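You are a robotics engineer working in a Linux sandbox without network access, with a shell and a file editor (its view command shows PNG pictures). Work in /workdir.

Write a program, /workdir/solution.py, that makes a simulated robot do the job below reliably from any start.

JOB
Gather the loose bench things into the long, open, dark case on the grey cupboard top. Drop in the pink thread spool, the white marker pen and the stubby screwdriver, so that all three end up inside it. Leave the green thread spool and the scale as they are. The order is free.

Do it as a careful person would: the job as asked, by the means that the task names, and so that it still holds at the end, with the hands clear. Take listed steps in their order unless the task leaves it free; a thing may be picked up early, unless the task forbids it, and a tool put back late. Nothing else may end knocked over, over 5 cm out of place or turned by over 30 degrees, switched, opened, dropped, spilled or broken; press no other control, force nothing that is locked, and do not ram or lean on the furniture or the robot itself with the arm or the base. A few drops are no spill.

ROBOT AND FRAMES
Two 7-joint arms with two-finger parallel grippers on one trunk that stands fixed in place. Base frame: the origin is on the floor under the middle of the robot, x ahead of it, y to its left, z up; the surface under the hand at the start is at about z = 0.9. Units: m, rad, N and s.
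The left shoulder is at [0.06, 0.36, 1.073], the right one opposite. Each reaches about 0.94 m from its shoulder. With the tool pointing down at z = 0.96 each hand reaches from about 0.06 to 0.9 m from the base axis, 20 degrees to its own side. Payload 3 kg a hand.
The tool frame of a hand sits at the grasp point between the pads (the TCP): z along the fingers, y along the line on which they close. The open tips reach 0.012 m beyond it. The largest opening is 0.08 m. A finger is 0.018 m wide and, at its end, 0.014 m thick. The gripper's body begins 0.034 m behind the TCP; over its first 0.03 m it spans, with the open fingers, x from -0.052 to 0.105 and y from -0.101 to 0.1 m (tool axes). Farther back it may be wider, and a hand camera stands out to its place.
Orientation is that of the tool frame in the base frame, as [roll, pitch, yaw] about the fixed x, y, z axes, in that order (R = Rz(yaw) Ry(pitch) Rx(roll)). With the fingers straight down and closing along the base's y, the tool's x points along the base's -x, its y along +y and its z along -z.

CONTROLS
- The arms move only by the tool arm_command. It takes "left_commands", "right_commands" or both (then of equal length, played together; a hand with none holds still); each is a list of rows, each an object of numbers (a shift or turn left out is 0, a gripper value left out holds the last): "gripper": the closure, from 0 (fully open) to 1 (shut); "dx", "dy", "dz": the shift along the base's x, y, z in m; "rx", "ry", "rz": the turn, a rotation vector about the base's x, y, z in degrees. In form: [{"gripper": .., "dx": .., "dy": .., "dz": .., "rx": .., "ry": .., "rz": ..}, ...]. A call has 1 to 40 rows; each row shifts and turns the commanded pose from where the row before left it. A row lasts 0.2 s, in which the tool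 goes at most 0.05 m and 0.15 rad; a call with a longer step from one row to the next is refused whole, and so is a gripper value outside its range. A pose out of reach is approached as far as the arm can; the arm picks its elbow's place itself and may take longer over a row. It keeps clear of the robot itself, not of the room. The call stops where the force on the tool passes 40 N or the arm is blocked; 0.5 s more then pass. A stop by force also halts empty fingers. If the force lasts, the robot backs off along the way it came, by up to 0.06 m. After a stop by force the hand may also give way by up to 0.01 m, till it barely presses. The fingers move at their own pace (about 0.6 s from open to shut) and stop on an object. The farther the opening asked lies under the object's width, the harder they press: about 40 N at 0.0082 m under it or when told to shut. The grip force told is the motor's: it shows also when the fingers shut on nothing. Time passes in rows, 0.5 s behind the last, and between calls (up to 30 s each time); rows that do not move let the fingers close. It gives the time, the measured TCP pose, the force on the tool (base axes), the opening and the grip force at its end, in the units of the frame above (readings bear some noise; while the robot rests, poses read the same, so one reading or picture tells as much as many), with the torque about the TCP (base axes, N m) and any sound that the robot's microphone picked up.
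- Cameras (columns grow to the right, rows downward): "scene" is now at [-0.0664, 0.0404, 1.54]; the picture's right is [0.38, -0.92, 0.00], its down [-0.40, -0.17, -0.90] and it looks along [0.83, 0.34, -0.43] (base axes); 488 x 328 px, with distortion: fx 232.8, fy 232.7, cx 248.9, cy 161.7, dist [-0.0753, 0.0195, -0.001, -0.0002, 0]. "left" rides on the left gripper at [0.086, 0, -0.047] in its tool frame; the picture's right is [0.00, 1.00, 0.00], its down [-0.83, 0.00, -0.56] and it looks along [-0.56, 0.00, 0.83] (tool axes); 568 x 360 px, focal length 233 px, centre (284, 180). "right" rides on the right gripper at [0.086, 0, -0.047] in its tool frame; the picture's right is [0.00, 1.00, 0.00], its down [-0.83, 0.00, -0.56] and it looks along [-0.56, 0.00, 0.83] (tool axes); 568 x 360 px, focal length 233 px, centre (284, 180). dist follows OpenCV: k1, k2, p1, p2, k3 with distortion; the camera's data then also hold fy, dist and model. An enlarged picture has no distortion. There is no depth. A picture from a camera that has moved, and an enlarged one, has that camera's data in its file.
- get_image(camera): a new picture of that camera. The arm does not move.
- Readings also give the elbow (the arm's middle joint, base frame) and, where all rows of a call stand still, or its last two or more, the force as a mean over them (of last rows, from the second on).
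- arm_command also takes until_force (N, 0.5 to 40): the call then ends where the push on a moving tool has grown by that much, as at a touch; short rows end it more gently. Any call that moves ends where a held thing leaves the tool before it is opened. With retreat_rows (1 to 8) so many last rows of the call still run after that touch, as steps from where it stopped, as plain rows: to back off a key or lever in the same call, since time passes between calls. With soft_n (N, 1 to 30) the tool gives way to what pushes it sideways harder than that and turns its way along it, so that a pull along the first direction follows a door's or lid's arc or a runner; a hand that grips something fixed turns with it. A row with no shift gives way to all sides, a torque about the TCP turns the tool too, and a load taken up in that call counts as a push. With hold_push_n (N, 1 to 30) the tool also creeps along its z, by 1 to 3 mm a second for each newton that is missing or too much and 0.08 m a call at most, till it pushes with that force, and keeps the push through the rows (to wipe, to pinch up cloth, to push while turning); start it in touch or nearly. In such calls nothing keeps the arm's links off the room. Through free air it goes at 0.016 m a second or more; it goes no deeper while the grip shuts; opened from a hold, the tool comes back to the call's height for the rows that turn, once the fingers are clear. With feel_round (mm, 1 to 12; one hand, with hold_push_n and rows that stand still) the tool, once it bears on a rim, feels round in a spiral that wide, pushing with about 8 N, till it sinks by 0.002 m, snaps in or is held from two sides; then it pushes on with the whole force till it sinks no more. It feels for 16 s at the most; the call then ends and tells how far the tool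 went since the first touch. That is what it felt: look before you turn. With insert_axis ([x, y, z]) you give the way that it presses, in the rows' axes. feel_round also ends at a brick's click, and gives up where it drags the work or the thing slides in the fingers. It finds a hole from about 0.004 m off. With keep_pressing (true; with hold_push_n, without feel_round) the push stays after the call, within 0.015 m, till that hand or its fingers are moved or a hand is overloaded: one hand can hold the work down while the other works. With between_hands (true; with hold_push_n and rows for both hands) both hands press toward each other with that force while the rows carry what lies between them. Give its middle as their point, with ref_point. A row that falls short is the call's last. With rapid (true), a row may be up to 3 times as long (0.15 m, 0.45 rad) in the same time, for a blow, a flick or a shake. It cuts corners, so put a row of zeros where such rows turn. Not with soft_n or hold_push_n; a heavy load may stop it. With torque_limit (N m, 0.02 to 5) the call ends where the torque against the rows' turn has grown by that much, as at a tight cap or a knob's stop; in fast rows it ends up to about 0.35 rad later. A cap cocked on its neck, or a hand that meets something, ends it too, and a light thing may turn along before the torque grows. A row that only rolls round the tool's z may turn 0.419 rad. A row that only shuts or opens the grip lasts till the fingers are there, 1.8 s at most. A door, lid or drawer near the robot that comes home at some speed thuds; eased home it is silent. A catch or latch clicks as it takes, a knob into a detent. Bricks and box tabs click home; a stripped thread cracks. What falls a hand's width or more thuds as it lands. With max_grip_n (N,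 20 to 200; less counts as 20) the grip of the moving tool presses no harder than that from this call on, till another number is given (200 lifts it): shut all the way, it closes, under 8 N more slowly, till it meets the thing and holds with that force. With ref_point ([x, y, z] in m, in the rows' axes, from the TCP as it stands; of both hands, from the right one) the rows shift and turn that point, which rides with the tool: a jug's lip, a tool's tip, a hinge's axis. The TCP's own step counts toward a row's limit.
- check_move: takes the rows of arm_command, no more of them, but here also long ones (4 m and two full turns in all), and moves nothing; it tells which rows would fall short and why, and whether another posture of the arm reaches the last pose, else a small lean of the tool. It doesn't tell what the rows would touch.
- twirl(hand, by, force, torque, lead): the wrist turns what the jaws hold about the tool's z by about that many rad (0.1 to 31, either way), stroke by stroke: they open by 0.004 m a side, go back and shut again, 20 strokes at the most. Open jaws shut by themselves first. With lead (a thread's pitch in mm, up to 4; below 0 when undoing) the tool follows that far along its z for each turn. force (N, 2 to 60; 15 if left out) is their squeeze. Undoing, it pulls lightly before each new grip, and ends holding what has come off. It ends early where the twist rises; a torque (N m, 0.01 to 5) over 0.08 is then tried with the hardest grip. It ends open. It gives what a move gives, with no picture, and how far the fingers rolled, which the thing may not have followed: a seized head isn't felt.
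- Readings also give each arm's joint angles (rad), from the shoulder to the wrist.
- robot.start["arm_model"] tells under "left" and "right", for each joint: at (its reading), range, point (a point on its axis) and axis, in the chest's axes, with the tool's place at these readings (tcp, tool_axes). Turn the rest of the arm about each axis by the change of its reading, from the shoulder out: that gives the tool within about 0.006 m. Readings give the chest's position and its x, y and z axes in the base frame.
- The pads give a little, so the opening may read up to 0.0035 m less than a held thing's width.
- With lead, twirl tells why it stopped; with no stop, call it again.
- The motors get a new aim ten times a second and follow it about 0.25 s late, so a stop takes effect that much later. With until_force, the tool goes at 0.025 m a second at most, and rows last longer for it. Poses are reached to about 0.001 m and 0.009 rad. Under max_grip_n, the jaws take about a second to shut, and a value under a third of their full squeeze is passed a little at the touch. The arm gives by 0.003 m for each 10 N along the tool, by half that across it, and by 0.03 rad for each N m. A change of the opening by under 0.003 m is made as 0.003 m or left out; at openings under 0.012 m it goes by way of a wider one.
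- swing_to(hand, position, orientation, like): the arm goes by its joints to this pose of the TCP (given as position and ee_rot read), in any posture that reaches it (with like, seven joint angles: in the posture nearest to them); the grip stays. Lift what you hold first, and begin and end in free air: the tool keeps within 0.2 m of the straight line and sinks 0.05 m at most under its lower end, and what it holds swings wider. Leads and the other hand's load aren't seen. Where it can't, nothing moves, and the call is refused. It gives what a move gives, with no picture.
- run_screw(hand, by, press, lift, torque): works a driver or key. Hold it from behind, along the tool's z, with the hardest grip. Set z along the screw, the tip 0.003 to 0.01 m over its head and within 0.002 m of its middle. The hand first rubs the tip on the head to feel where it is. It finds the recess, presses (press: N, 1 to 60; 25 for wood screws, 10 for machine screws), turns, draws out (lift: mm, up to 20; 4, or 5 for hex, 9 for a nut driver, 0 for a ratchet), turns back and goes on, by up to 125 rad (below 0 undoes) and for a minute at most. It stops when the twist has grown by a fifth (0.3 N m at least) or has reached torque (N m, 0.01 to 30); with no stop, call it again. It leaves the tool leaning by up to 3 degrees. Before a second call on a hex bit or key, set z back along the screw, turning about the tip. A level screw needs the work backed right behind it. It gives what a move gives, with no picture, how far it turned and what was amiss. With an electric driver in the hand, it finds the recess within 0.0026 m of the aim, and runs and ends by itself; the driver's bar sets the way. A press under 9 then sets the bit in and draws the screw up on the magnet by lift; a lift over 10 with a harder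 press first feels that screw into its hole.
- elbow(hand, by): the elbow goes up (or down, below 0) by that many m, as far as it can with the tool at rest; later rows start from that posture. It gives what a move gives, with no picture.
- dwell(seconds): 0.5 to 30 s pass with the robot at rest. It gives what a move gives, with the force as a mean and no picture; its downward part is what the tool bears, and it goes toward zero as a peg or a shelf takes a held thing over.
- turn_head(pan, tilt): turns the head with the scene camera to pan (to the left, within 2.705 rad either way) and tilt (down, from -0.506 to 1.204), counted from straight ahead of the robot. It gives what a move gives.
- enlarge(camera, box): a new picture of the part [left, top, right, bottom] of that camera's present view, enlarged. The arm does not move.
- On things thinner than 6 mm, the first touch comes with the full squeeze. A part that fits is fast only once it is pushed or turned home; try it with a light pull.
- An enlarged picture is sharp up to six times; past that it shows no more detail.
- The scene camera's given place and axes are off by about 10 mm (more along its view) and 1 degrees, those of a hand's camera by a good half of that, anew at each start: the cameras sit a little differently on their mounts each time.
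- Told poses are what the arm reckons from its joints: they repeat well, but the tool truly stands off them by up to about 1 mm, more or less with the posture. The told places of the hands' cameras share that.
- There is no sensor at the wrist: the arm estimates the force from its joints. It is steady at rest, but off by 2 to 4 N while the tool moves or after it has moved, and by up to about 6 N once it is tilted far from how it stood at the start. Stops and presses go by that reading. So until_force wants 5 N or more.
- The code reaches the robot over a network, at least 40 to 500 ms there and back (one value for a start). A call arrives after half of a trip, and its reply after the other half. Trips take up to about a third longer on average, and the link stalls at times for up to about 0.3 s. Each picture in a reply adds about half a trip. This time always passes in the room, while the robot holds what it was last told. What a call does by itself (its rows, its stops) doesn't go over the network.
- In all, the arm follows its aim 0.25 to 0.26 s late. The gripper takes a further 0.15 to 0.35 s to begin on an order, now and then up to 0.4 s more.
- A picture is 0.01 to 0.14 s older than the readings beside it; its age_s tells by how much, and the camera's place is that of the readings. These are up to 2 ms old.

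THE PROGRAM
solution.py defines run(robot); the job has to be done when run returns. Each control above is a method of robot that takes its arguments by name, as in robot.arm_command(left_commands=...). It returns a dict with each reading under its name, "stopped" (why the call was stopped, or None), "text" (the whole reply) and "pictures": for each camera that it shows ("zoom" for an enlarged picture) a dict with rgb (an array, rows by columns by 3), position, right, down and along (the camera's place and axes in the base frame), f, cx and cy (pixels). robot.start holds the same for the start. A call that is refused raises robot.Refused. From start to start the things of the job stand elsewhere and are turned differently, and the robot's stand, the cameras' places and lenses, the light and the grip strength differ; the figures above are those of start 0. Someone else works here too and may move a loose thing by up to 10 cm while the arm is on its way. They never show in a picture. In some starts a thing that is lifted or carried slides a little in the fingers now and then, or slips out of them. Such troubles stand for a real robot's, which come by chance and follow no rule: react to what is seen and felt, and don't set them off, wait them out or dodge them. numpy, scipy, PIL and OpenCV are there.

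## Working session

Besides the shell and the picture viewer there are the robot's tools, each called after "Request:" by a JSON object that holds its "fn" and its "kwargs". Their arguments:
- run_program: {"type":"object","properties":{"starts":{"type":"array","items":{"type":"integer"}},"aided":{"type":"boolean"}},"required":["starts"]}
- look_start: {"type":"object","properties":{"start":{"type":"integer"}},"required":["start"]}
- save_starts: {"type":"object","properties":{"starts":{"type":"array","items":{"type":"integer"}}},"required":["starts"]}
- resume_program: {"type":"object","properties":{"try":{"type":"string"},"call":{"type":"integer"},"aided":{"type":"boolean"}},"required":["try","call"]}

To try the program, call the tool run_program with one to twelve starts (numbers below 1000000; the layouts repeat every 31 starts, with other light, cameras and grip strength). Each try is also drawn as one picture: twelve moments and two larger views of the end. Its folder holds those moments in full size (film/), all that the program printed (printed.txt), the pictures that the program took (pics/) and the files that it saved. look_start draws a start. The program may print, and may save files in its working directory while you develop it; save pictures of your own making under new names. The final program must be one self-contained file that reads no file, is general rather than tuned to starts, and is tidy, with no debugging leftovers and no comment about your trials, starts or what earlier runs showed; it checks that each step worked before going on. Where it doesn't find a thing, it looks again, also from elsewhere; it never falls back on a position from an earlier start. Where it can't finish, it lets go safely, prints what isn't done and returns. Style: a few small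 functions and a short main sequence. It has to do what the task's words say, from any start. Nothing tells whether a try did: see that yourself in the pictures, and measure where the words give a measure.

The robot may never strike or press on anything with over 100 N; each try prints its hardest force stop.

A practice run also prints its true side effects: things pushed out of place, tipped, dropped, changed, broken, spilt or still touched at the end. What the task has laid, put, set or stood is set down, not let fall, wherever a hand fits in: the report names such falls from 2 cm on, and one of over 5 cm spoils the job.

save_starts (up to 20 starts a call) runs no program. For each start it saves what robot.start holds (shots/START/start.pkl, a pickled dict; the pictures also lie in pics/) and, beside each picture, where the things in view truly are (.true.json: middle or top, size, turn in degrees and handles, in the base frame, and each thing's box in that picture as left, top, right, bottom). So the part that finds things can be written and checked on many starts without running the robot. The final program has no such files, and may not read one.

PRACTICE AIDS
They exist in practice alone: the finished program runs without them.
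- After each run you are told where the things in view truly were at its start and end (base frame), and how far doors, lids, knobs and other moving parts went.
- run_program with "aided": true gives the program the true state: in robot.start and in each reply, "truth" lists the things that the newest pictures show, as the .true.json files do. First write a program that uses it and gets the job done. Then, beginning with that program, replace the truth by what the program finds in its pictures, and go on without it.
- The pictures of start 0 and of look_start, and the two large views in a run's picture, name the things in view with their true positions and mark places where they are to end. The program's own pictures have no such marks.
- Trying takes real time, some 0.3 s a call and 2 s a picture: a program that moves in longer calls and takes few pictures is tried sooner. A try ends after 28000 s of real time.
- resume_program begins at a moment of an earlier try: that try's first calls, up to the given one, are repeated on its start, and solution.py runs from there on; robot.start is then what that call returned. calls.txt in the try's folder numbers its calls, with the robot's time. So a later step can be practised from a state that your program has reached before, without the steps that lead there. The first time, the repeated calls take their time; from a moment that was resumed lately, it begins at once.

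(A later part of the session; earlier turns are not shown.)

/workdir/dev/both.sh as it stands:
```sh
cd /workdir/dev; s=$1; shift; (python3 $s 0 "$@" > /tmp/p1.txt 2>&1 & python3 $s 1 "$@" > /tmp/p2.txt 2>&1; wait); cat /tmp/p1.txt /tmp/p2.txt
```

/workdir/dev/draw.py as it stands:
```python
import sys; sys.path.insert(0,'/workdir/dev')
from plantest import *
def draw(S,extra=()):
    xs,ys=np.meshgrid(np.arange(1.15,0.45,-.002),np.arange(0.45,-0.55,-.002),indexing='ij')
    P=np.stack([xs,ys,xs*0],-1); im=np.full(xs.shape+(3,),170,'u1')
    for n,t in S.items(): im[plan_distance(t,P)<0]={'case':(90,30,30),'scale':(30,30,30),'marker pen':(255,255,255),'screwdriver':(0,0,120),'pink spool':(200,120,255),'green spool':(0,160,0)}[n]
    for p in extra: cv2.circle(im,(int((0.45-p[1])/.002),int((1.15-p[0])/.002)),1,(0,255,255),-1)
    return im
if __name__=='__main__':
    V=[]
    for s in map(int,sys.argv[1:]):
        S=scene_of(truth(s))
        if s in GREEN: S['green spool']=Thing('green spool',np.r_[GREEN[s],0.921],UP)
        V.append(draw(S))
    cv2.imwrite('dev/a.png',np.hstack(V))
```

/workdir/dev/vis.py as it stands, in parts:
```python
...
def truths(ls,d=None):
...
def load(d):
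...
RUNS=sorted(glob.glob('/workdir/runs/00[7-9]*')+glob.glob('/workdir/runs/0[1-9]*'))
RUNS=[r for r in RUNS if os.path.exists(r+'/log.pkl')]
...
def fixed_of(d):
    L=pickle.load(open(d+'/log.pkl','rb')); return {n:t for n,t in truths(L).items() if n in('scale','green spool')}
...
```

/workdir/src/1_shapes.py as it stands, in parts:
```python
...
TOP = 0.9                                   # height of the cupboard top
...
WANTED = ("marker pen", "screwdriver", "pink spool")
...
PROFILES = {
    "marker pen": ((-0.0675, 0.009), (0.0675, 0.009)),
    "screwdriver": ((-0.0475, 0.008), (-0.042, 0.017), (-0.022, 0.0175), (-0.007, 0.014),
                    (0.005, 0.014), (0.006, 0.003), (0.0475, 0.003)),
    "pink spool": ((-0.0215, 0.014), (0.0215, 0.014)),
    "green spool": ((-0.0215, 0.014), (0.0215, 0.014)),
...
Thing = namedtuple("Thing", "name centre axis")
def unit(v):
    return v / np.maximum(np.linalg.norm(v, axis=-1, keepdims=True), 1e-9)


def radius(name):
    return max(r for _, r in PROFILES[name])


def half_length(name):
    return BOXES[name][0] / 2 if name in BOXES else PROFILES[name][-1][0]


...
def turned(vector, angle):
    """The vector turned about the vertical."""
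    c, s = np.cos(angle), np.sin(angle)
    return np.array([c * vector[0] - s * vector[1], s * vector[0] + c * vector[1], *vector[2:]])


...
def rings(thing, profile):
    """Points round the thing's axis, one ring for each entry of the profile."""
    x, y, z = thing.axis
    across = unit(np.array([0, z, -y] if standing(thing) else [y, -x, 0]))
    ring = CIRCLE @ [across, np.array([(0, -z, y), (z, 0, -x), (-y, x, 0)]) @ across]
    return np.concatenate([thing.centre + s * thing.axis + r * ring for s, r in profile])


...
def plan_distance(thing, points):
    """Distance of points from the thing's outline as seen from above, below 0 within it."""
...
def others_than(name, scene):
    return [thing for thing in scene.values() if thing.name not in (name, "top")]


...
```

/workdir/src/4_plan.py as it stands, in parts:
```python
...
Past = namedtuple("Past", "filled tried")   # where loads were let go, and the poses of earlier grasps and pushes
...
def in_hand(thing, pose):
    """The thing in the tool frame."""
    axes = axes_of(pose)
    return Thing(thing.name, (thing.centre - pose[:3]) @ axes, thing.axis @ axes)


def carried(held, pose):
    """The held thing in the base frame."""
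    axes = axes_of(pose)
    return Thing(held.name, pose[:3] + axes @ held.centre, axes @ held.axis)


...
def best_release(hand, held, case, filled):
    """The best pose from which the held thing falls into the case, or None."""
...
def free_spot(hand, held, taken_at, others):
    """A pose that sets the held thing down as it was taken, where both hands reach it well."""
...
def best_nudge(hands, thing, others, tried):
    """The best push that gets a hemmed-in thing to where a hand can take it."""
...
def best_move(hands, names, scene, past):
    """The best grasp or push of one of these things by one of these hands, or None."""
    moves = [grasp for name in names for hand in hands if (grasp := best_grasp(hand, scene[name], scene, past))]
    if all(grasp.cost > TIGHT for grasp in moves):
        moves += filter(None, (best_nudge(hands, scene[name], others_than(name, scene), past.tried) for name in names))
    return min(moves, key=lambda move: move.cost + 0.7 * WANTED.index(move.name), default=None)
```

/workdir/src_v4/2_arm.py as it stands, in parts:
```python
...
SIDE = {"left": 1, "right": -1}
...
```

View /workdir/dev/a.png

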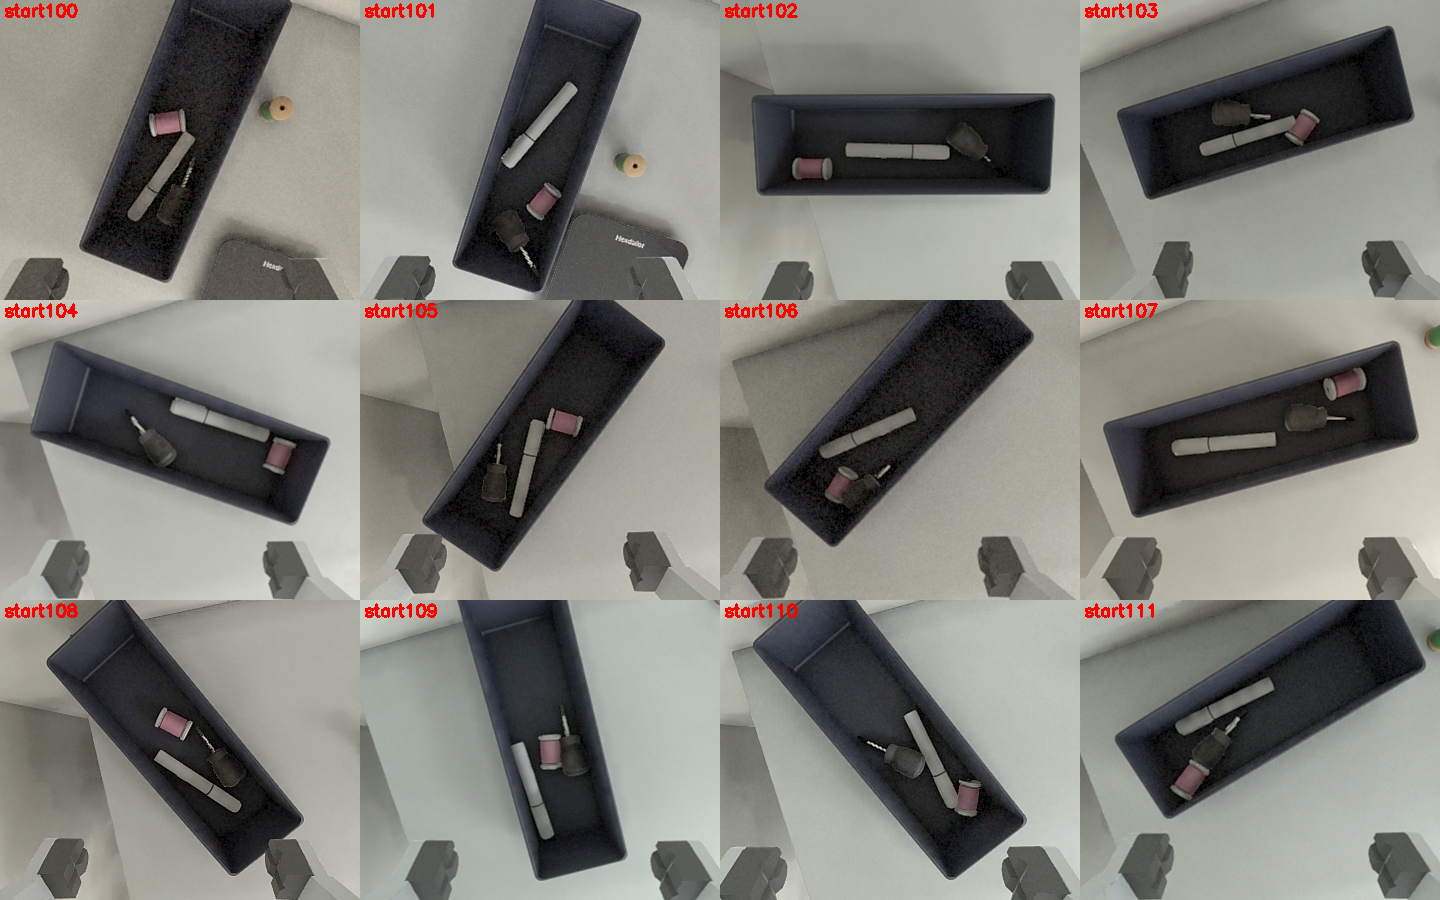

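Request:
{"fn": "run_program", "kwargs": {"starts": [112,113,114,115,116,117,118,119,120,121,122,123]}}

```text
start 112: the program ran to its end; ended at 322 s after 119 calls; force stops 0; side effects: none; picture: runs/015_start112/film.png
truly, at the start (base frame, m): thread spool middle [0.556, -0.01, 0.921], turned -19.0 degrees; black case of eyelet boxes middle [0.919, 0.089, 0.943], turned 90.0 degrees; marker pen middle [0.784, 0.046, 0.909], turned 85.0 degrees; stubby screwdriver middle [0.641, 0.059, 0.916], turned 22.0 degrees; kitchen scale tare button middle [0.584, -0.335, 0.919], slid to -0.0 (shut 0.0, open 0.002); kitchen scale middle [0.67, -0.28, 0.909], turned -90.0 degrees
truly, at the end (base frame, m): thread spool middle [0.909, 0.193, 0.925], turned -22.0 degrees; black case of eyelet boxes middle [0.919, 0.089, 0.943], turned 90.0 degrees; marker pen middle [0.92, 0.13, 0.913], turned 65.0 degrees; stubby screwdriver middle [0.937, 0.058, 0.913], turned -97.0 degrees
truly, parts that move: kitchen scale tare button slides from 0 (shut) to 2 (open) mm: -0 at the start, -0 to -0 on the way, -0 at the end; packing cupboard door turns from 0 (shut) to 108 (open) degrees: 0 at the start, 0 to 0 on the way, 0 at the end
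Looking again: the left arm fell short: stopped in row 6 (left hand): the held thing left the tool; the commanded pose is now the measured one.
All three things are in the case.

start 113: the program ran to its end; ended at 209 s after 87 calls; force stops 0; side effects: none; picture: runs/015_start113/film.png
truly, at the start (base frame, m): thread spool middle [0.557, -0.06, 0.921], turned 133.0 degrees; black case of eyelet boxes middle [0.938, 0.19, 0.943], turned 97.0 degrees; marker pen middle [0.695, 0.226, 0.909], turned 3.0 degrees; stubby screwdriver middle [0.597, 0.333, 0.916], turned -163.0 degrees; kitchen scale tare button middle [0.634, -0.285, 0.919], slid to -0.0 (shut 0.0, open 0.002); kitchen scale middle [0.72, -0.23, 0.909], turned -90.0 degrees
truly, at the end (base frame, m): thread spool middle [0.926, 0.295, 0.918], turned 138.0 degrees; black case of eyelet boxes middle [0.938, 0.19, 0.943], turned 97.0 degrees; marker pen middle [0.946, 0.234, 0.914], turned -110.0 degrees; stubby screwdriver middle [0.973, 0.131, 0.913], turned -80.0 degrees
truly, parts that move: kitchen scale tare button slides from 0 (shut) to 2 (open) mm: -0 at the start, -0 to -0 on the way, -0 at the end; packing cupboard door turns from 0 (shut) to 108 (open) degrees: 0 at the start, 0 to 0 on the way, 0 at the end
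All three things are in the case.

start 114: the program ran to its end; ended at 242 s after 98 calls; force stops 0; side effects: none; picture: runs/015_start114/film.png
truly, at the start (base frame, m): thread spool middle [0.834, -0.165, 0.921], turned 160.0 degrees; black case of eyelet boxes middle [0.891, 0.056, 0.943], turned -168.0 degrees; marker pen middle [0.798, 0.225, 0.909], turned 12.0 degrees; stubby screwdriver middle [0.636, -0.026, 0.916], turned -123.0 degrees; kitchen scale tare button middle [0.584, -0.335, 0.919], slid to -0.0 (shut 0.0, open 0.002); kitchen scale middle [0.67, -0.28, 0.909], turned -90.0 degrees
truly, at the end (base frame, m): thread spool middle [0.761, 0.035, 0.918], turned 28.0 degrees; black case of eyelet boxes middle [0.891, 0.056, 0.943], turned -168.0 degrees; marker pen middle [0.841, 0.024, 0.912], turned 17.0 degrees; stubby screwdriver middle [0.866, 0.082, 0.922], turned 14.0 degrees
truly, parts that move: kitchen scale tare button slides from 0 (shut) to 2 (open) mm: -0 at the start, -0 to -0 on the way, -0 at the end; packing cupboard door turns from 0 (shut) to 108 (open) degrees: 0 at the start, 0 to 0 on the way, 0 at the end
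Looking again: the screwdriver is not where it was.
All three things are in the case.

start 115: the program ran to its end; ended at 189 s after 83 calls; force stops 0; side effects: none; picture: runs/015_start115/film.png
truly, at the start (base frame, m): thread spool middle [0.569, 0.175, 0.921], turned -118.0 degrees; black case of eyelet boxes middle [0.942, 0.086, 0.943], turned 90.0 degrees; marker pen middle [0.613, 0.052, 0.909], turned 104.0 degrees; stubby screwdriver middle [0.663, 0.222, 0.916], turned -121.0 degrees
truly, at the end (base frame, m): thread spool middle [0.913, 0.181, 0.918], turned -167.0 degrees; black case of eyelet boxes middle [0.943, 0.086, 0.943], turned 90.0 degrees; marker pen middle [0.947, 0.174, 0.912], turned 63.0 degrees; stubby screwdriver middle [0.955, 0.038, 0.913], turned -120.0 degrees
truly, parts that move: kitchen scale tare button slides from 0 (shut) to 2 (open) mm: -0 at the start, -0 to -0 on the way, -0 at the end; packing cupboard door turns from 0 (shut) to 108 (open) degrees: 0 at the start, 0 to 0 on the way, 0 at the end
All three things are in the case.

start 116: the program ran to its end; ended at 387 s after 139 calls; force stops 0; side effects: none; picture: runs/015_start116/film.png
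truly, at the start (base frame, m): thread spool middle [0.812, -0.059, 0.921], turned -160.0 degrees; black case of eyelet boxes middle [0.901, 0.136, 0.943], turned 170.0 degrees; marker pen middle [0.616, -0.123, 0.909], turned 173.0 degrees; stubby screwdriver middle [0.667, 0.22, 0.916], turned -97.0 degrees; kitchen scale tare button middle [0.584, -0.335, 0.919], slid to -0.0 (shut 0.0, open 0.002); kitchen scale middle [0.67, -0.28, 0.909], turned -90.0 degrees
truly, at the end (base frame, m): thread spool middle [0.842, 0.171, 0.918], turned 154.0 degrees; black case of eyelet boxes middle [0.901, 0.136, 0.943], turned 170.0 degrees; marker pen middle [0.843, 0.138, 0.913], turned 159.0 degrees; stubby screwdriver middle [0.961, 0.131, 0.92], turned -20.0 degrees
truly, parts that move: kitchen scale tare button slides from 0 (shut) to 2 (open) mm: -0 at the start, -0 to -0 on the way, -0 at the end; packing cupboard door turns from 0 (shut) to 108 (open) degrees: 0 at the start, 0 to 0 on the way, 0 at the end
Looking again: the marker pen is not where it was.
Looking again: the left arm fell short: stopped in row 15 (left hand): the held thing left the tool; the commanded pose is now the measured one.
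All three things are in the case.

start 117: the program ran to its end; ended at 212 s after 88 calls; force stops 0; side effects: none; picture: runs/015_start117/film.png
truly, at the start (base frame, m): thread spool middle [0.736, 0.036, 0.921], turned 74.0 degrees; black case of eyelet boxes middle [0.928, 0.159, 0.943], turned 79.0 degrees; marker pen middle [0.67, 0.189, 0.909], turned -30.0 degrees; stubby screwdriver middle [0.534, 0.197, 0.916], turned 98.0 degrees; kitchen scale tare button middle [0.584, -0.335, 0.919], slid to -0.0 (shut 0.0, open 0.002); kitchen scale middle [0.67, -0.28, 0.909], turned -90.0 degrees
truly, at the end (base frame, m): thread spool middle [0.906, 0.207, 0.918], turned 177.0 degrees; black case of eyelet boxes middle [0.929, 0.159, 0.943], turned 79.0 degrees; marker pen middle [0.919, 0.155, 0.914], turned -104.0 degrees; stubby screwdriver middle [0.944, 0.057, 0.913], turned -88.0 degrees
truly, parts that move: kitchen scale tare button slides from 0 (shut) to 2 (open) mm: -0 at the start, -0 to -0 on the way, -0 at the end
All three things are in the case.

start 118: the program ran to its end; ended at 230 s after 85 calls; force stops 0; side effects: none; picture: runs/015_start118/film.png
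truly, at the start (base frame, m): thread spool middle [0.554, -0.128, 0.921], turned -148.0 degrees; black case of eyelet boxes middle [0.877, -0.043, 0.943], turned -147.0 degrees; marker pen middle [0.619, -0.074, 0.909], turned 69.0 degrees; stubby screwdriver middle [0.598, 0.155, 0.916], turned -44.0 degrees; kitchen scale tare button middle [0.584, -0.335, 0.919], slid to -0.0 (shut 0.0, open 0.002); kitchen scale middle [0.67, -0.28, 0.909], turned -90.0 degrees
truly, at the end (base frame, m): thread spool middle [0.788, -0.112, 0.925], turned 152.0 degrees; black case of eyelet boxes middle [0.878, -0.044, 0.943], turned -147.0 degrees; marker pen middle [0.838, -0.075, 0.912], turned 66.0 degrees; stubby screwdriver middle [0.906, -0.022, 0.913], turned 39.0 degrees
truly, parts that move: kitchen scale tare button slides from 0 (shut) to 2 (open) mm: -0 at the start, -0 to -0 on the way, -0 at the end; packing cupboard door turns from 0 (shut) to 108 (open) degrees: 0 at the start, 0 to 0 on the way, 0 at the end
All three things are in the case.

start 119: the program ran to its end; ended at 214 s after 85 calls; force stops 0; side effects: none; picture: runs/015_start119/film.png
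truly, at the start (base frame, m): thread spool middle [0.695, 0.053, 0.921], turned 104.0 degrees; black case of eyelet boxes middle [0.903, 0.151, 0.943], turned 156.0 degrees; marker pen middle [0.562, 0.017, 0.909], turned -45.0 degrees; stubby screwdriver middle [0.653, 0.239, 0.916], turned -134.0 degrees; kitchen scale middle [0.67, -0.28, 0.909], turned -90.0 degrees; kitchen scale tare button middle [0.584, -0.335, 0.919], slid to -0.0 (shut 0.0, open 0.002)
truly, at the end (base frame, m): thread spool middle [0.984, 0.102, 0.918], turned 126.0 degrees; black case of eyelet boxes middle [0.903, 0.151, 0.943], turned 157.0 degrees; marker pen middle [0.871, 0.2, 0.913], turned -30.0 degrees; stubby screwdriver middle [0.797, 0.157, 0.918], turned 170.0 degrees
truly, parts that move: kitchen scale tare button slides from 0 (shut) to 2 (open) mm: -0 at the start, -0 to -0 on the way, -0 at the end; packing cupboard door turns from 0 (shut) to 108 (open) degrees: 0 at the start, 0 to 0 on the way, 0 at the end
All three things are in the case.

start 120: the program ran to its end; ended at 270 s after 101 calls; force stops 0; side effects: none; picture: runs/015_start120/film.png
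truly, at the start (base frame, m): thread spool middle [0.599, 0.083, 0.921], turned 107.0 degrees; black case of eyelet boxes middle [0.818, 0.185, 0.943], turned 72.0 degrees; marker pen middle [0.67, 0.09, 0.909], turned 99.0 degrees; stubby screwdriver middle [0.547, -0.061, 0.916], turned -65.0 degrees; kitchen scale tare button middle [0.584, -0.335, 0.919], slid to -0.0 (shut 0.0, open 0.002); kitchen scale middle [0.67, -0.28, 0.909], turned -90.0 degrees; thread spool middle [0.81, -0.2, 0.921], turned 0.0 degrees
truly, at the end (base frame, m): thread spool middle [0.825, 0.248, 0.918], turned -138.0 degrees; black case of eyelet boxes middle [0.819, 0.185, 0.943], turned 73.0 degrees; marker pen middle [0.875, 0.239, 0.912], turned -107.0 degrees; stubby screwdriver middle [0.833, 0.12, 0.918], turned 59.0 degrees
truly, parts that move: kitchen scale tare button slides from 0 (shut) to 2 (open) mm: -0 at the start, -0 to -0 on the way, -0 at the end; packing cupboard door turns from 0 (shut) to 108 (open) degrees: 0 at the start, 0 to 0 on the way, 0 at the end
All three things are in the case.

start 121: the program ran to its end; ended at 234 s after 96 calls; force stops 0; side effects: none; picture: runs/015_start121/film.png
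truly, at the start (base frame, m): thread spool middle [0.865, -0.218, 0.921], turned -98.0 degrees; black case of eyelet boxes middle [0.803, 0.095, 0.943], turned 170.0 degrees; marker pen middle [0.625, -0.046, 0.909], turned 158.0 degrees; stubby screwdriver middle [0.623, 0.254, 0.916], turned 158.0 degrees; kitchen scale tare button middle [0.584, -0.285, 0.919], slid to -0.0 (shut 0.0, open 0.002); kitchen scale middle [0.67, -0.23, 0.909], turned -90.0 degrees
truly, at the end (base frame, m): thread spool middle [0.727, 0.022, 0.914], turned -146.0 degrees; black case of eyelet boxes middle [0.803, 0.095, 0.943], turned 170.0 degrees; marker pen middle [0.764, 0.105, 0.913], turned 153.0 degrees; stubby screwdriver middle [0.835, 0.083, 0.926], turned 174.0 degrees
truly, parts that move: kitchen scale tare button slides from 0 (shut) to 2 (open) mm: -0 at the start, -0 to -0 on the way, -0 at the end; packing cupboard door turns from 0 (shut) to 108 (open) degrees: 0 at the start, 0 to 0 on the way, 0 at the end
Looking again: the marker pen is not where it was.
Looking again: the right arm fell short: stopped in row 10 (right hand): the held thing left the tool; the commanded pose is now the measured one.
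Not done: not seen in the case: pink spool.

start 122: the program ran to its end; ended at 328 s after 118 calls; force stops 0; side effects: none; picture: runs/015_start122/film.png
truly, at the start (base frame, m): thread spool middle [0.779, -0.054, 0.921], turned -171.0 degrees; black case of eyelet boxes middle [0.812, 0.172, 0.943], turned 74.0 degrees; marker pen middle [0.673, 0.198, 0.909], turned 96.0 degrees; stubby screwdriver middle [0.531, 0.258, 0.916], turned -154.0 degrees; kitchen scale middle [0.67, -0.28, 0.909], turned -90.0 degrees; kitchen scale tare button middle [0.584, -0.335, 0.919], slid to -0.0 (shut 0.0, open 0.002)
truly, at the end (base frame, m): thread spool middle [0.815, 0.297, 0.918], turned -13.0 degrees; black case of eyelet boxes middle [0.813, 0.172, 0.943], turned 74.0 degrees; marker pen middle [0.787, 0.114, 0.913], turned -103.0 degrees; stubby screwdriver middle [0.852, 0.179, 0.918], turned 49.0 degrees
truly, parts that move: kitchen scale tare button slides from 0 (shut) to 2 (open) mm: -0 at the start, -0 to -0 on the way, -0 at the end
Looking again: the screwdriver is not where it was.
Looking again: the pink spool is not where it was.
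All three things are in the case.

start 123: the program ran to its end; ended at 274 s after 115 calls; force stops 0; side effects: none; picture: runs/015_start123/film.png
truly, at the start (base frame, m): thread spool middle [0.662, -0.076, 0.921], turned -98.0 degrees; black case of eyelet boxes middle [0.924, 0.208, 0.943], turned 57.0 degrees; marker pen middle [0.683, 0.08, 0.909], turned 75.0 degrees; stubby screwdriver middle [0.592, 0.319, 0.916], turned -134.0 degrees; kitchen scale middle [0.67, -0.23, 0.909], turned -90.0 degrees; kitchen scale tare button middle [0.584, -0.285, 0.919], slid to -0.0 (shut 0.0, open 0.002); thread spool middle [0.86, -0.021, 0.921], turned 0.0 degrees
truly, at the end (base frame, m): thread spool middle [0.884, 0.14, 0.926], turned -52.0 degrees; black case of eyelet boxes middle [0.924, 0.208, 0.943], turned 57.0 degrees; marker pen middle [0.913, 0.181, 0.913], turned -112.0 degrees; stubby screwdriver middle [0.915, 0.249, 0.918], turned 67.0 degrees
truly, parts that move: kitchen scale tare button slides from 0 (shut) to 2 (open) mm: -0 at the start, -0 to -0 on the way, -0 at the end; packing cupboard door turns from 0 (shut) to 108 (open) degrees: 0 at the start, 0 to 0 on the way, 0 at the end
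All three things are in the case.
```

```bash
cd /workdir; tail -8 runs/015_start121/calls.txt; ls runs/015_start121/pics | grep png | tail -4; python3 - <<'E'
import glob,cv2,numpy as np
f=sorted(glob.glob('/workdir/runs/015_start121/pics/*.png'))[-4:]
im=[cv2.resize(cv2.imread(p),(568,360)) for p in f]
cv2.imwrite('/workdir/dev/a.png',np.vstack([np.hstack(im[:2]),np.hstack(im[2:])]))
E
cat dev/stress.py | head -50; cat runs/015_start121/pics/$(ls runs/015_start121/pics | grep json | tail -1)
```

```text
89 218.0 s swing_to
90 219.5 s arm_command
91 219.6 s get_image
92 219.9 s get_image
93 228.4 s arm_command
94 228.5 s get_image
95 229.8 s arm_command
96 234.4 s swing_to
103_right.png
111_left.png
112_right.png
115_left.png
import sys; sys.path.insert(0,'/workdir/dev')
from draw import *
np.set_printoptions(precision=3,suppress=True,linewidth=200)
def base(s):
    S=scene_of(truth(s))
    if s in GREEN: S['green spool']=Thing('green spool',np.r_[GREEN[s],0.921],UP)
    return S
def perturb(S,n,rng):
    for _ in range(200):
        t=S[n]; a=rng.uniform(0,7); 
        u=Thing(n,t.centre+rng.uniform(0.03,0.1)*turned([1,0,0],a),turned(t.axis,rng.uniform(-.6,.6)))
        P=rings(u,PROFILES[n]+((0,0),)); 
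        if min(plan_distance(o,P).min() for o in S.values() if o is not t)>0.02 and P[:,0].min()>0.5 and P[:,1].max()<0.36 and P[:,1].min()>-0.44: return u
    return t
def solve(S,n):
    """Only n is left; tells the steps."""
    S={k:v for k,v in S.items() if k==n or k not in WANTED}; steps=[]
    for _ in range(5):
        O=[t for t in S.values() if t.name!=n]
        G=[g for g in (best_grasp(h,S[n],S,[]) for h in SIDE) if g]
        g=min(G,key=lambda g:g.cost) if G else None
        t0=time.time(); r=None if g and g.cost<12 else best_nudge(S[n],O)
        if r:
            S[n]=best_nudge.out; steps.append('nudge %.1f tilt %.0f %s %.0fs'%(r.cost,np.degrees(np.hypot(*r.pose[3:5])),r.shift[:2],time.time()-t0)); continue
        if not g: return steps+['STUCK'],S
        held=in_hand(S[n],g.pose)
        if best_release(g.hand,held,S['case'],[]): return steps+['%.1f'%g.cost],S
        spot=free_spot(g.hand,held,g.pose,O)
        if spot is None: return steps+['NOSPOT'],S
        S[n]=carried(held,spot); steps.append('relay')
    return steps+['LOOP'],S
if __name__=='__main__':
    V=[]; seed=int(sys.argv[1]); N=0
    for s in range(31):
        rng=np.random.default_rng(s+100*seed); S=base(s)
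        for n in WANTED:
            T=dict(S); 
            if seed: T[n]=perturb(S,n,rng)
            steps,E=solve(T,n); N+=1
            if len(steps)>1 or steps[-1].isupper() or float(steps[-1])>9: print(s,n,T[n].centre,steps,flush=True)
            if steps[-1].isupper(): V.append(draw(E))
    if V: cv2.imwrite(f'dev/stress{seed}.png',np.hstack(V))
{"position": [0.8061, 0.0978, 1.2286], "right": [-0.3329, -0.943, 0.0021], "down": [-0.9385, 0.3316, 0.0968], "along": [-0.0919, 0.0302, -0.9953], "f": 232.6, "cx": 284.0, "cy": 180.0, "age_s": 0.043}
```

View /workdir/dev/a.png

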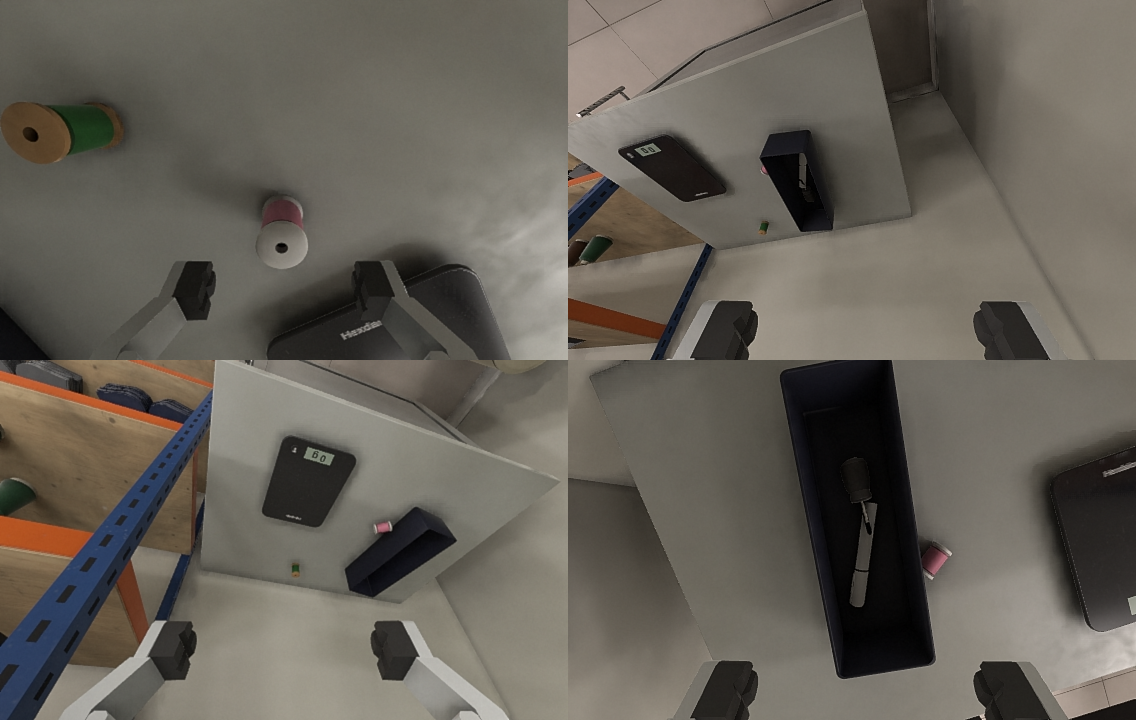

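```bash
cd /workdir/dev; cat > wall.py <<'E'
from vis import *
import collections
def layouts():
    if not os.path.exists('/tmp/layouts.pkl'):
        D={}
        for d in RUNS:
            s=int(d.split('start')[1])%31
            if s in D: continue
            L=pickle.load(open(d+'/log.pkl','rb')); T={**truths(L[:6]),**fixed_of(d)}
            if {'case','scale','green spool'}<=set(T): D[s]={n:tuple(T[n]) for n in('case','scale','green spool')}
        pickle.dump(D,open('/tmp/layouts.pkl','wb'))
    return {s:{n:Thing(*t) for n,t in S.items()} for s,S in sorted(pickle.load(open('/tmp/layouts.pkl','rb')).items())}
def against(S,n,rng):
    c=S['case']
    while 1:
        p=np.array([rng.uniform(.53,.8),rng.uniform(-.2,.3),0.]); g=c.centre+c.axis*rng.uniform(-.13,.13); way=unit((g-p)*(1,1,0))
        a=turned(way,np.pi/2+rng.normal(0,.6)+np.pi*rng.integers(2)); t=Thing(n,np.r_[p[:2],TOP+radius(n)],a); gap=rng.uniform(0,.012)
        pts=lambda t:rings(t,PROFILES[n]+((0,0),)+tuple((s*half_length(n),radius(n)*(n!='screwdriver')) for s in(-.6,-.3,.3,.6)))
        if min(plan_distance(o,pts(t)).min() for o in S.values())<0.03: continue
        while plan_distance(c,pts(t)).min()>gap: t=t._replace(centre=t.centre+0.001*way)
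        if min(plan_distance(o,pts(t)).min() for o in S.values())>-0.001 and t.centre[1]<.32: return t
def solve(S,n):
    S=dict(S); steps=[]; past=Past([],[])
    for _ in range(6):
        m=best_move(SIDE,[n],S,past)
        if not m: return steps+['STUCK']
        if isinstance(m,Nudge): S[n]=best_nudge.out; past.tried.append(m.pose); steps.append('n%.0f/%.0f'%(m.cost,np.linalg.norm(m.shift)*1000)); continue
        held=in_hand(S[n],m.pose)
        if best_release(m.hand,held,S['case'],[]): return steps+['%.1f'%m.cost]
        S[n]=carried(held,free_spot(m.hand,held,m.pose,others_than(n,S))); steps.append('relay')
    return steps+['LOOP']
if __name__=='__main__':
  C=collections.Counter(); t0=time.time()
  for s,S in list(layouts().items())[int(sys.argv[1])::2]:
    for k,n in enumerate(WANTED):
        if len(sys.argv)>3 and sys.argv[3] not in n: continue
        t=against(S,n,np.random.default_rng(s*3+k+1000*int(sys.argv[2]))); st=solve({**S,n:t},n); C[n,st[-1] if st[-1].isupper() else 'ok%d'%(len(st)-1)]+=1
        if st[-1].isupper() or len(st)>2: print(s,n,'dist %.0f'%(1000*plan_distance(S['case'],t.centre)),'angle %.0f'%np.degrees(np.arccos(abs(t.axis@S['case'].axis))),'along %.0f'%(1000*(t.centre-S['case'].centre)@S['case'].axis),t.centre[:2]*100,*st,flush=True)
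  print(sorted(C.items()),'%.0fs'%(time.time()-t0))
E
python3 -c "
from wall import *; print(len(layouts()))"; sh both.sh wall.py 0
```

```text
31
2 marker pen dist 32 angle 17 along -16 [85.7  5.6] STUCK
6 marker pen dist 25 angle 8 along 23 [79.7 16.2] STUCK
6 screwdriver dist 28 angle 4 along -22 [82.7 19.6] STUCK
8 screwdriver dist 57 angle 86 along -42 [89.6 -1.6] STUCK
8 pink spool dist 22 angle 7 along 50 [80.3 -4.7] STUCK
10 marker pen dist 39 angle 17 along -65 [85.5 11.7] STUCK
10 screwdriver dist 40 angle 24 along 137 [84.4 -8.5] STUCK
10 pink spool dist 33 angle 24 along -29 [85.9  8.1] STUCK
12 marker pen dist 17 angle 3 along 96 [77.5 20.4] STUCK
12 screwdriver dist 30 angle 27 along -15 [83.9 11.2] STUCK
12 pink spool dist 21 angle 21 along 36 [81.2 15.6] STUCK
14 pink spool dist 35 angle 62 along -61 [80.7  0.6] STUCK
16 screwdriver dist 42 angle 44 along -197 [72.6 10.7] STUCK
18 marker pen dist 51 angle 36 along -62 [87.1  0.8] STUCK
18 screwdriver dist 32 angle 8 along 62 [86.  13.3] STUCK
18 pink spool dist 20 angle 18 along 5 [88.6  8.1] STUCK
20 marker pen dist 35 angle 16 along 72 [84.2 25.1] STUCK
20 screwdriver dist 41 angle 34 along 41 [84.  21.9] STUCK
20 pink spool dist 25 angle 1 along 54 [85.4 23.4] STUCK
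22 screwdriver dist 30 angle 32 along -107 [85.9 -2.1] STUCK
22 pink spool dist 27 angle 18 along 72 [86.2 15.8] STUCK
24 marker pen dist 28 angle 9 along -29 [84.3 14.6] STUCK
24 pink spool dist 31 angle 44 along -61 [83.4 11.5] STUCK
26 screwdriver dist 31 angle 27 along -15 [88.3  6.8] STUCK
26 pink spool dist 30 angle 30 along 100 [77.8 11.6] STUCK
28 pink spool dist 35 angle 43 along 84 [70.5  2.4] STUCK
30 screwdriver dist 29 angle 19 along 23 [86.8 27.1] STUCK
30 pink spool dist 20 angle 8 along -130 [79.2 13.9] STUCK
[(('marker pen', 'STUCK'), 7), (('marker pen', 'ok0'), 8), (('marker pen', 'ok1'), 1), (('pink spool', 'STUCK'), 11), (('pink spool', 'ok0'), 4), (('pink spool', 'ok1'), 1), (('screwdriver', 'STUCK'), 10), (('screwdriver', 'ok0'), 5), (('screwdriver', 'ok1'), 1)] 30s
1 marker pen dist 13 angle 0 along -25 [89.6 12. ] STUCK
1 pink spool dist 21 angle 8 along 12 [89.5 15.8] STUCK
3 screwdriver dist 18 angle 88 along -173 [80.8  1.9] STUCK
3 pink spool dist 30 angle 16 along -28 [76.4 16.6] STUCK
5 pink spool dist 30 angle 31 along 185 [77.5 -6.9] STUCK
7 screwdriver dist 28 angle 73 along 183 [ 70.9 -10.1] STUCK
7 pink spool dist 32 angle 24 along 26 [87.5 -0.9] STUCK
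9 screwdriver dist 19 angle 9 along -105 [72.9  7.5] STUCK
9 pink spool dist 23 angle 30 along -50 [73.9 12.9] STUCK
11 marker pen dist 19 angle 21 along 132 [78.7  4.6] STUCK
11 screwdriver dist 50 angle 43 along -17 [84.7 18.6] STUCK
11 pink spool dist 18 angle 58 along 159 [77.2  2.4] STUCK
13 marker pen dist 54 angle 34 along -102 [81.4 14.6] STUCK
13 screwdriver dist 36 angle 29 along -14 [87.4  8. ] STUCK
13 pink spool dist 21 angle 8 along -132 [82.7 18.8] STUCK
15 pink spool dist 30 angle 25 along -113 [78.5 20.7] STUCK
17 pink spool dist 21 angle 27 along -163 [75.6 13. ] STUCK
19 pink spool dist 26 angle 45 along -23 [84.   6.6] STUCK
21 marker pen dist 49 angle 37 along 7 [86.3 15.4] STUCK
21 screwdriver dist 43 angle 33 along 102 [77.1 12.8] STUCK
23 screwdriver dist 30 angle 79 along 185 [71.6 15.3] STUCK
23 pink spool dist 10 angle 63 along 165 [72.9 11. ] STUCK
25 marker pen dist 51 angle 36 along 35 [79.2  2.5] STUCK
25 screwdriver dist 22 angle 2 along 22 [81.8  0.7] STUCK
25 pink spool dist 25 angle 22 along -15 [84.7  3. ] STUCK
27 pink spool dist 33 angle 50 along -64 [71.7 15.1] STUCK
29 marker pen dist 39 angle 25 along -36 [71.4 16.2] STUCK
29 screwdriver dist 44 angle 47 along -10 [71.7 18.8] STUCK
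29 pink spool dist 35 angle 44 along 2 [72.8 19.8] STUCK
[(('marker pen', 'STUCK'), 6), (('marker pen', 'ok0'), 8), (('marker pen', 'ok1'), 1), (('pink spool', 'STUCK'), 14), (('pink spool', 'ok0'), 1), (('screwdriver', 'STUCK'), 9), (('screwdriver', 'ok0'), 5), (('screwdriver', 'ok1'), 1)] 33s
```

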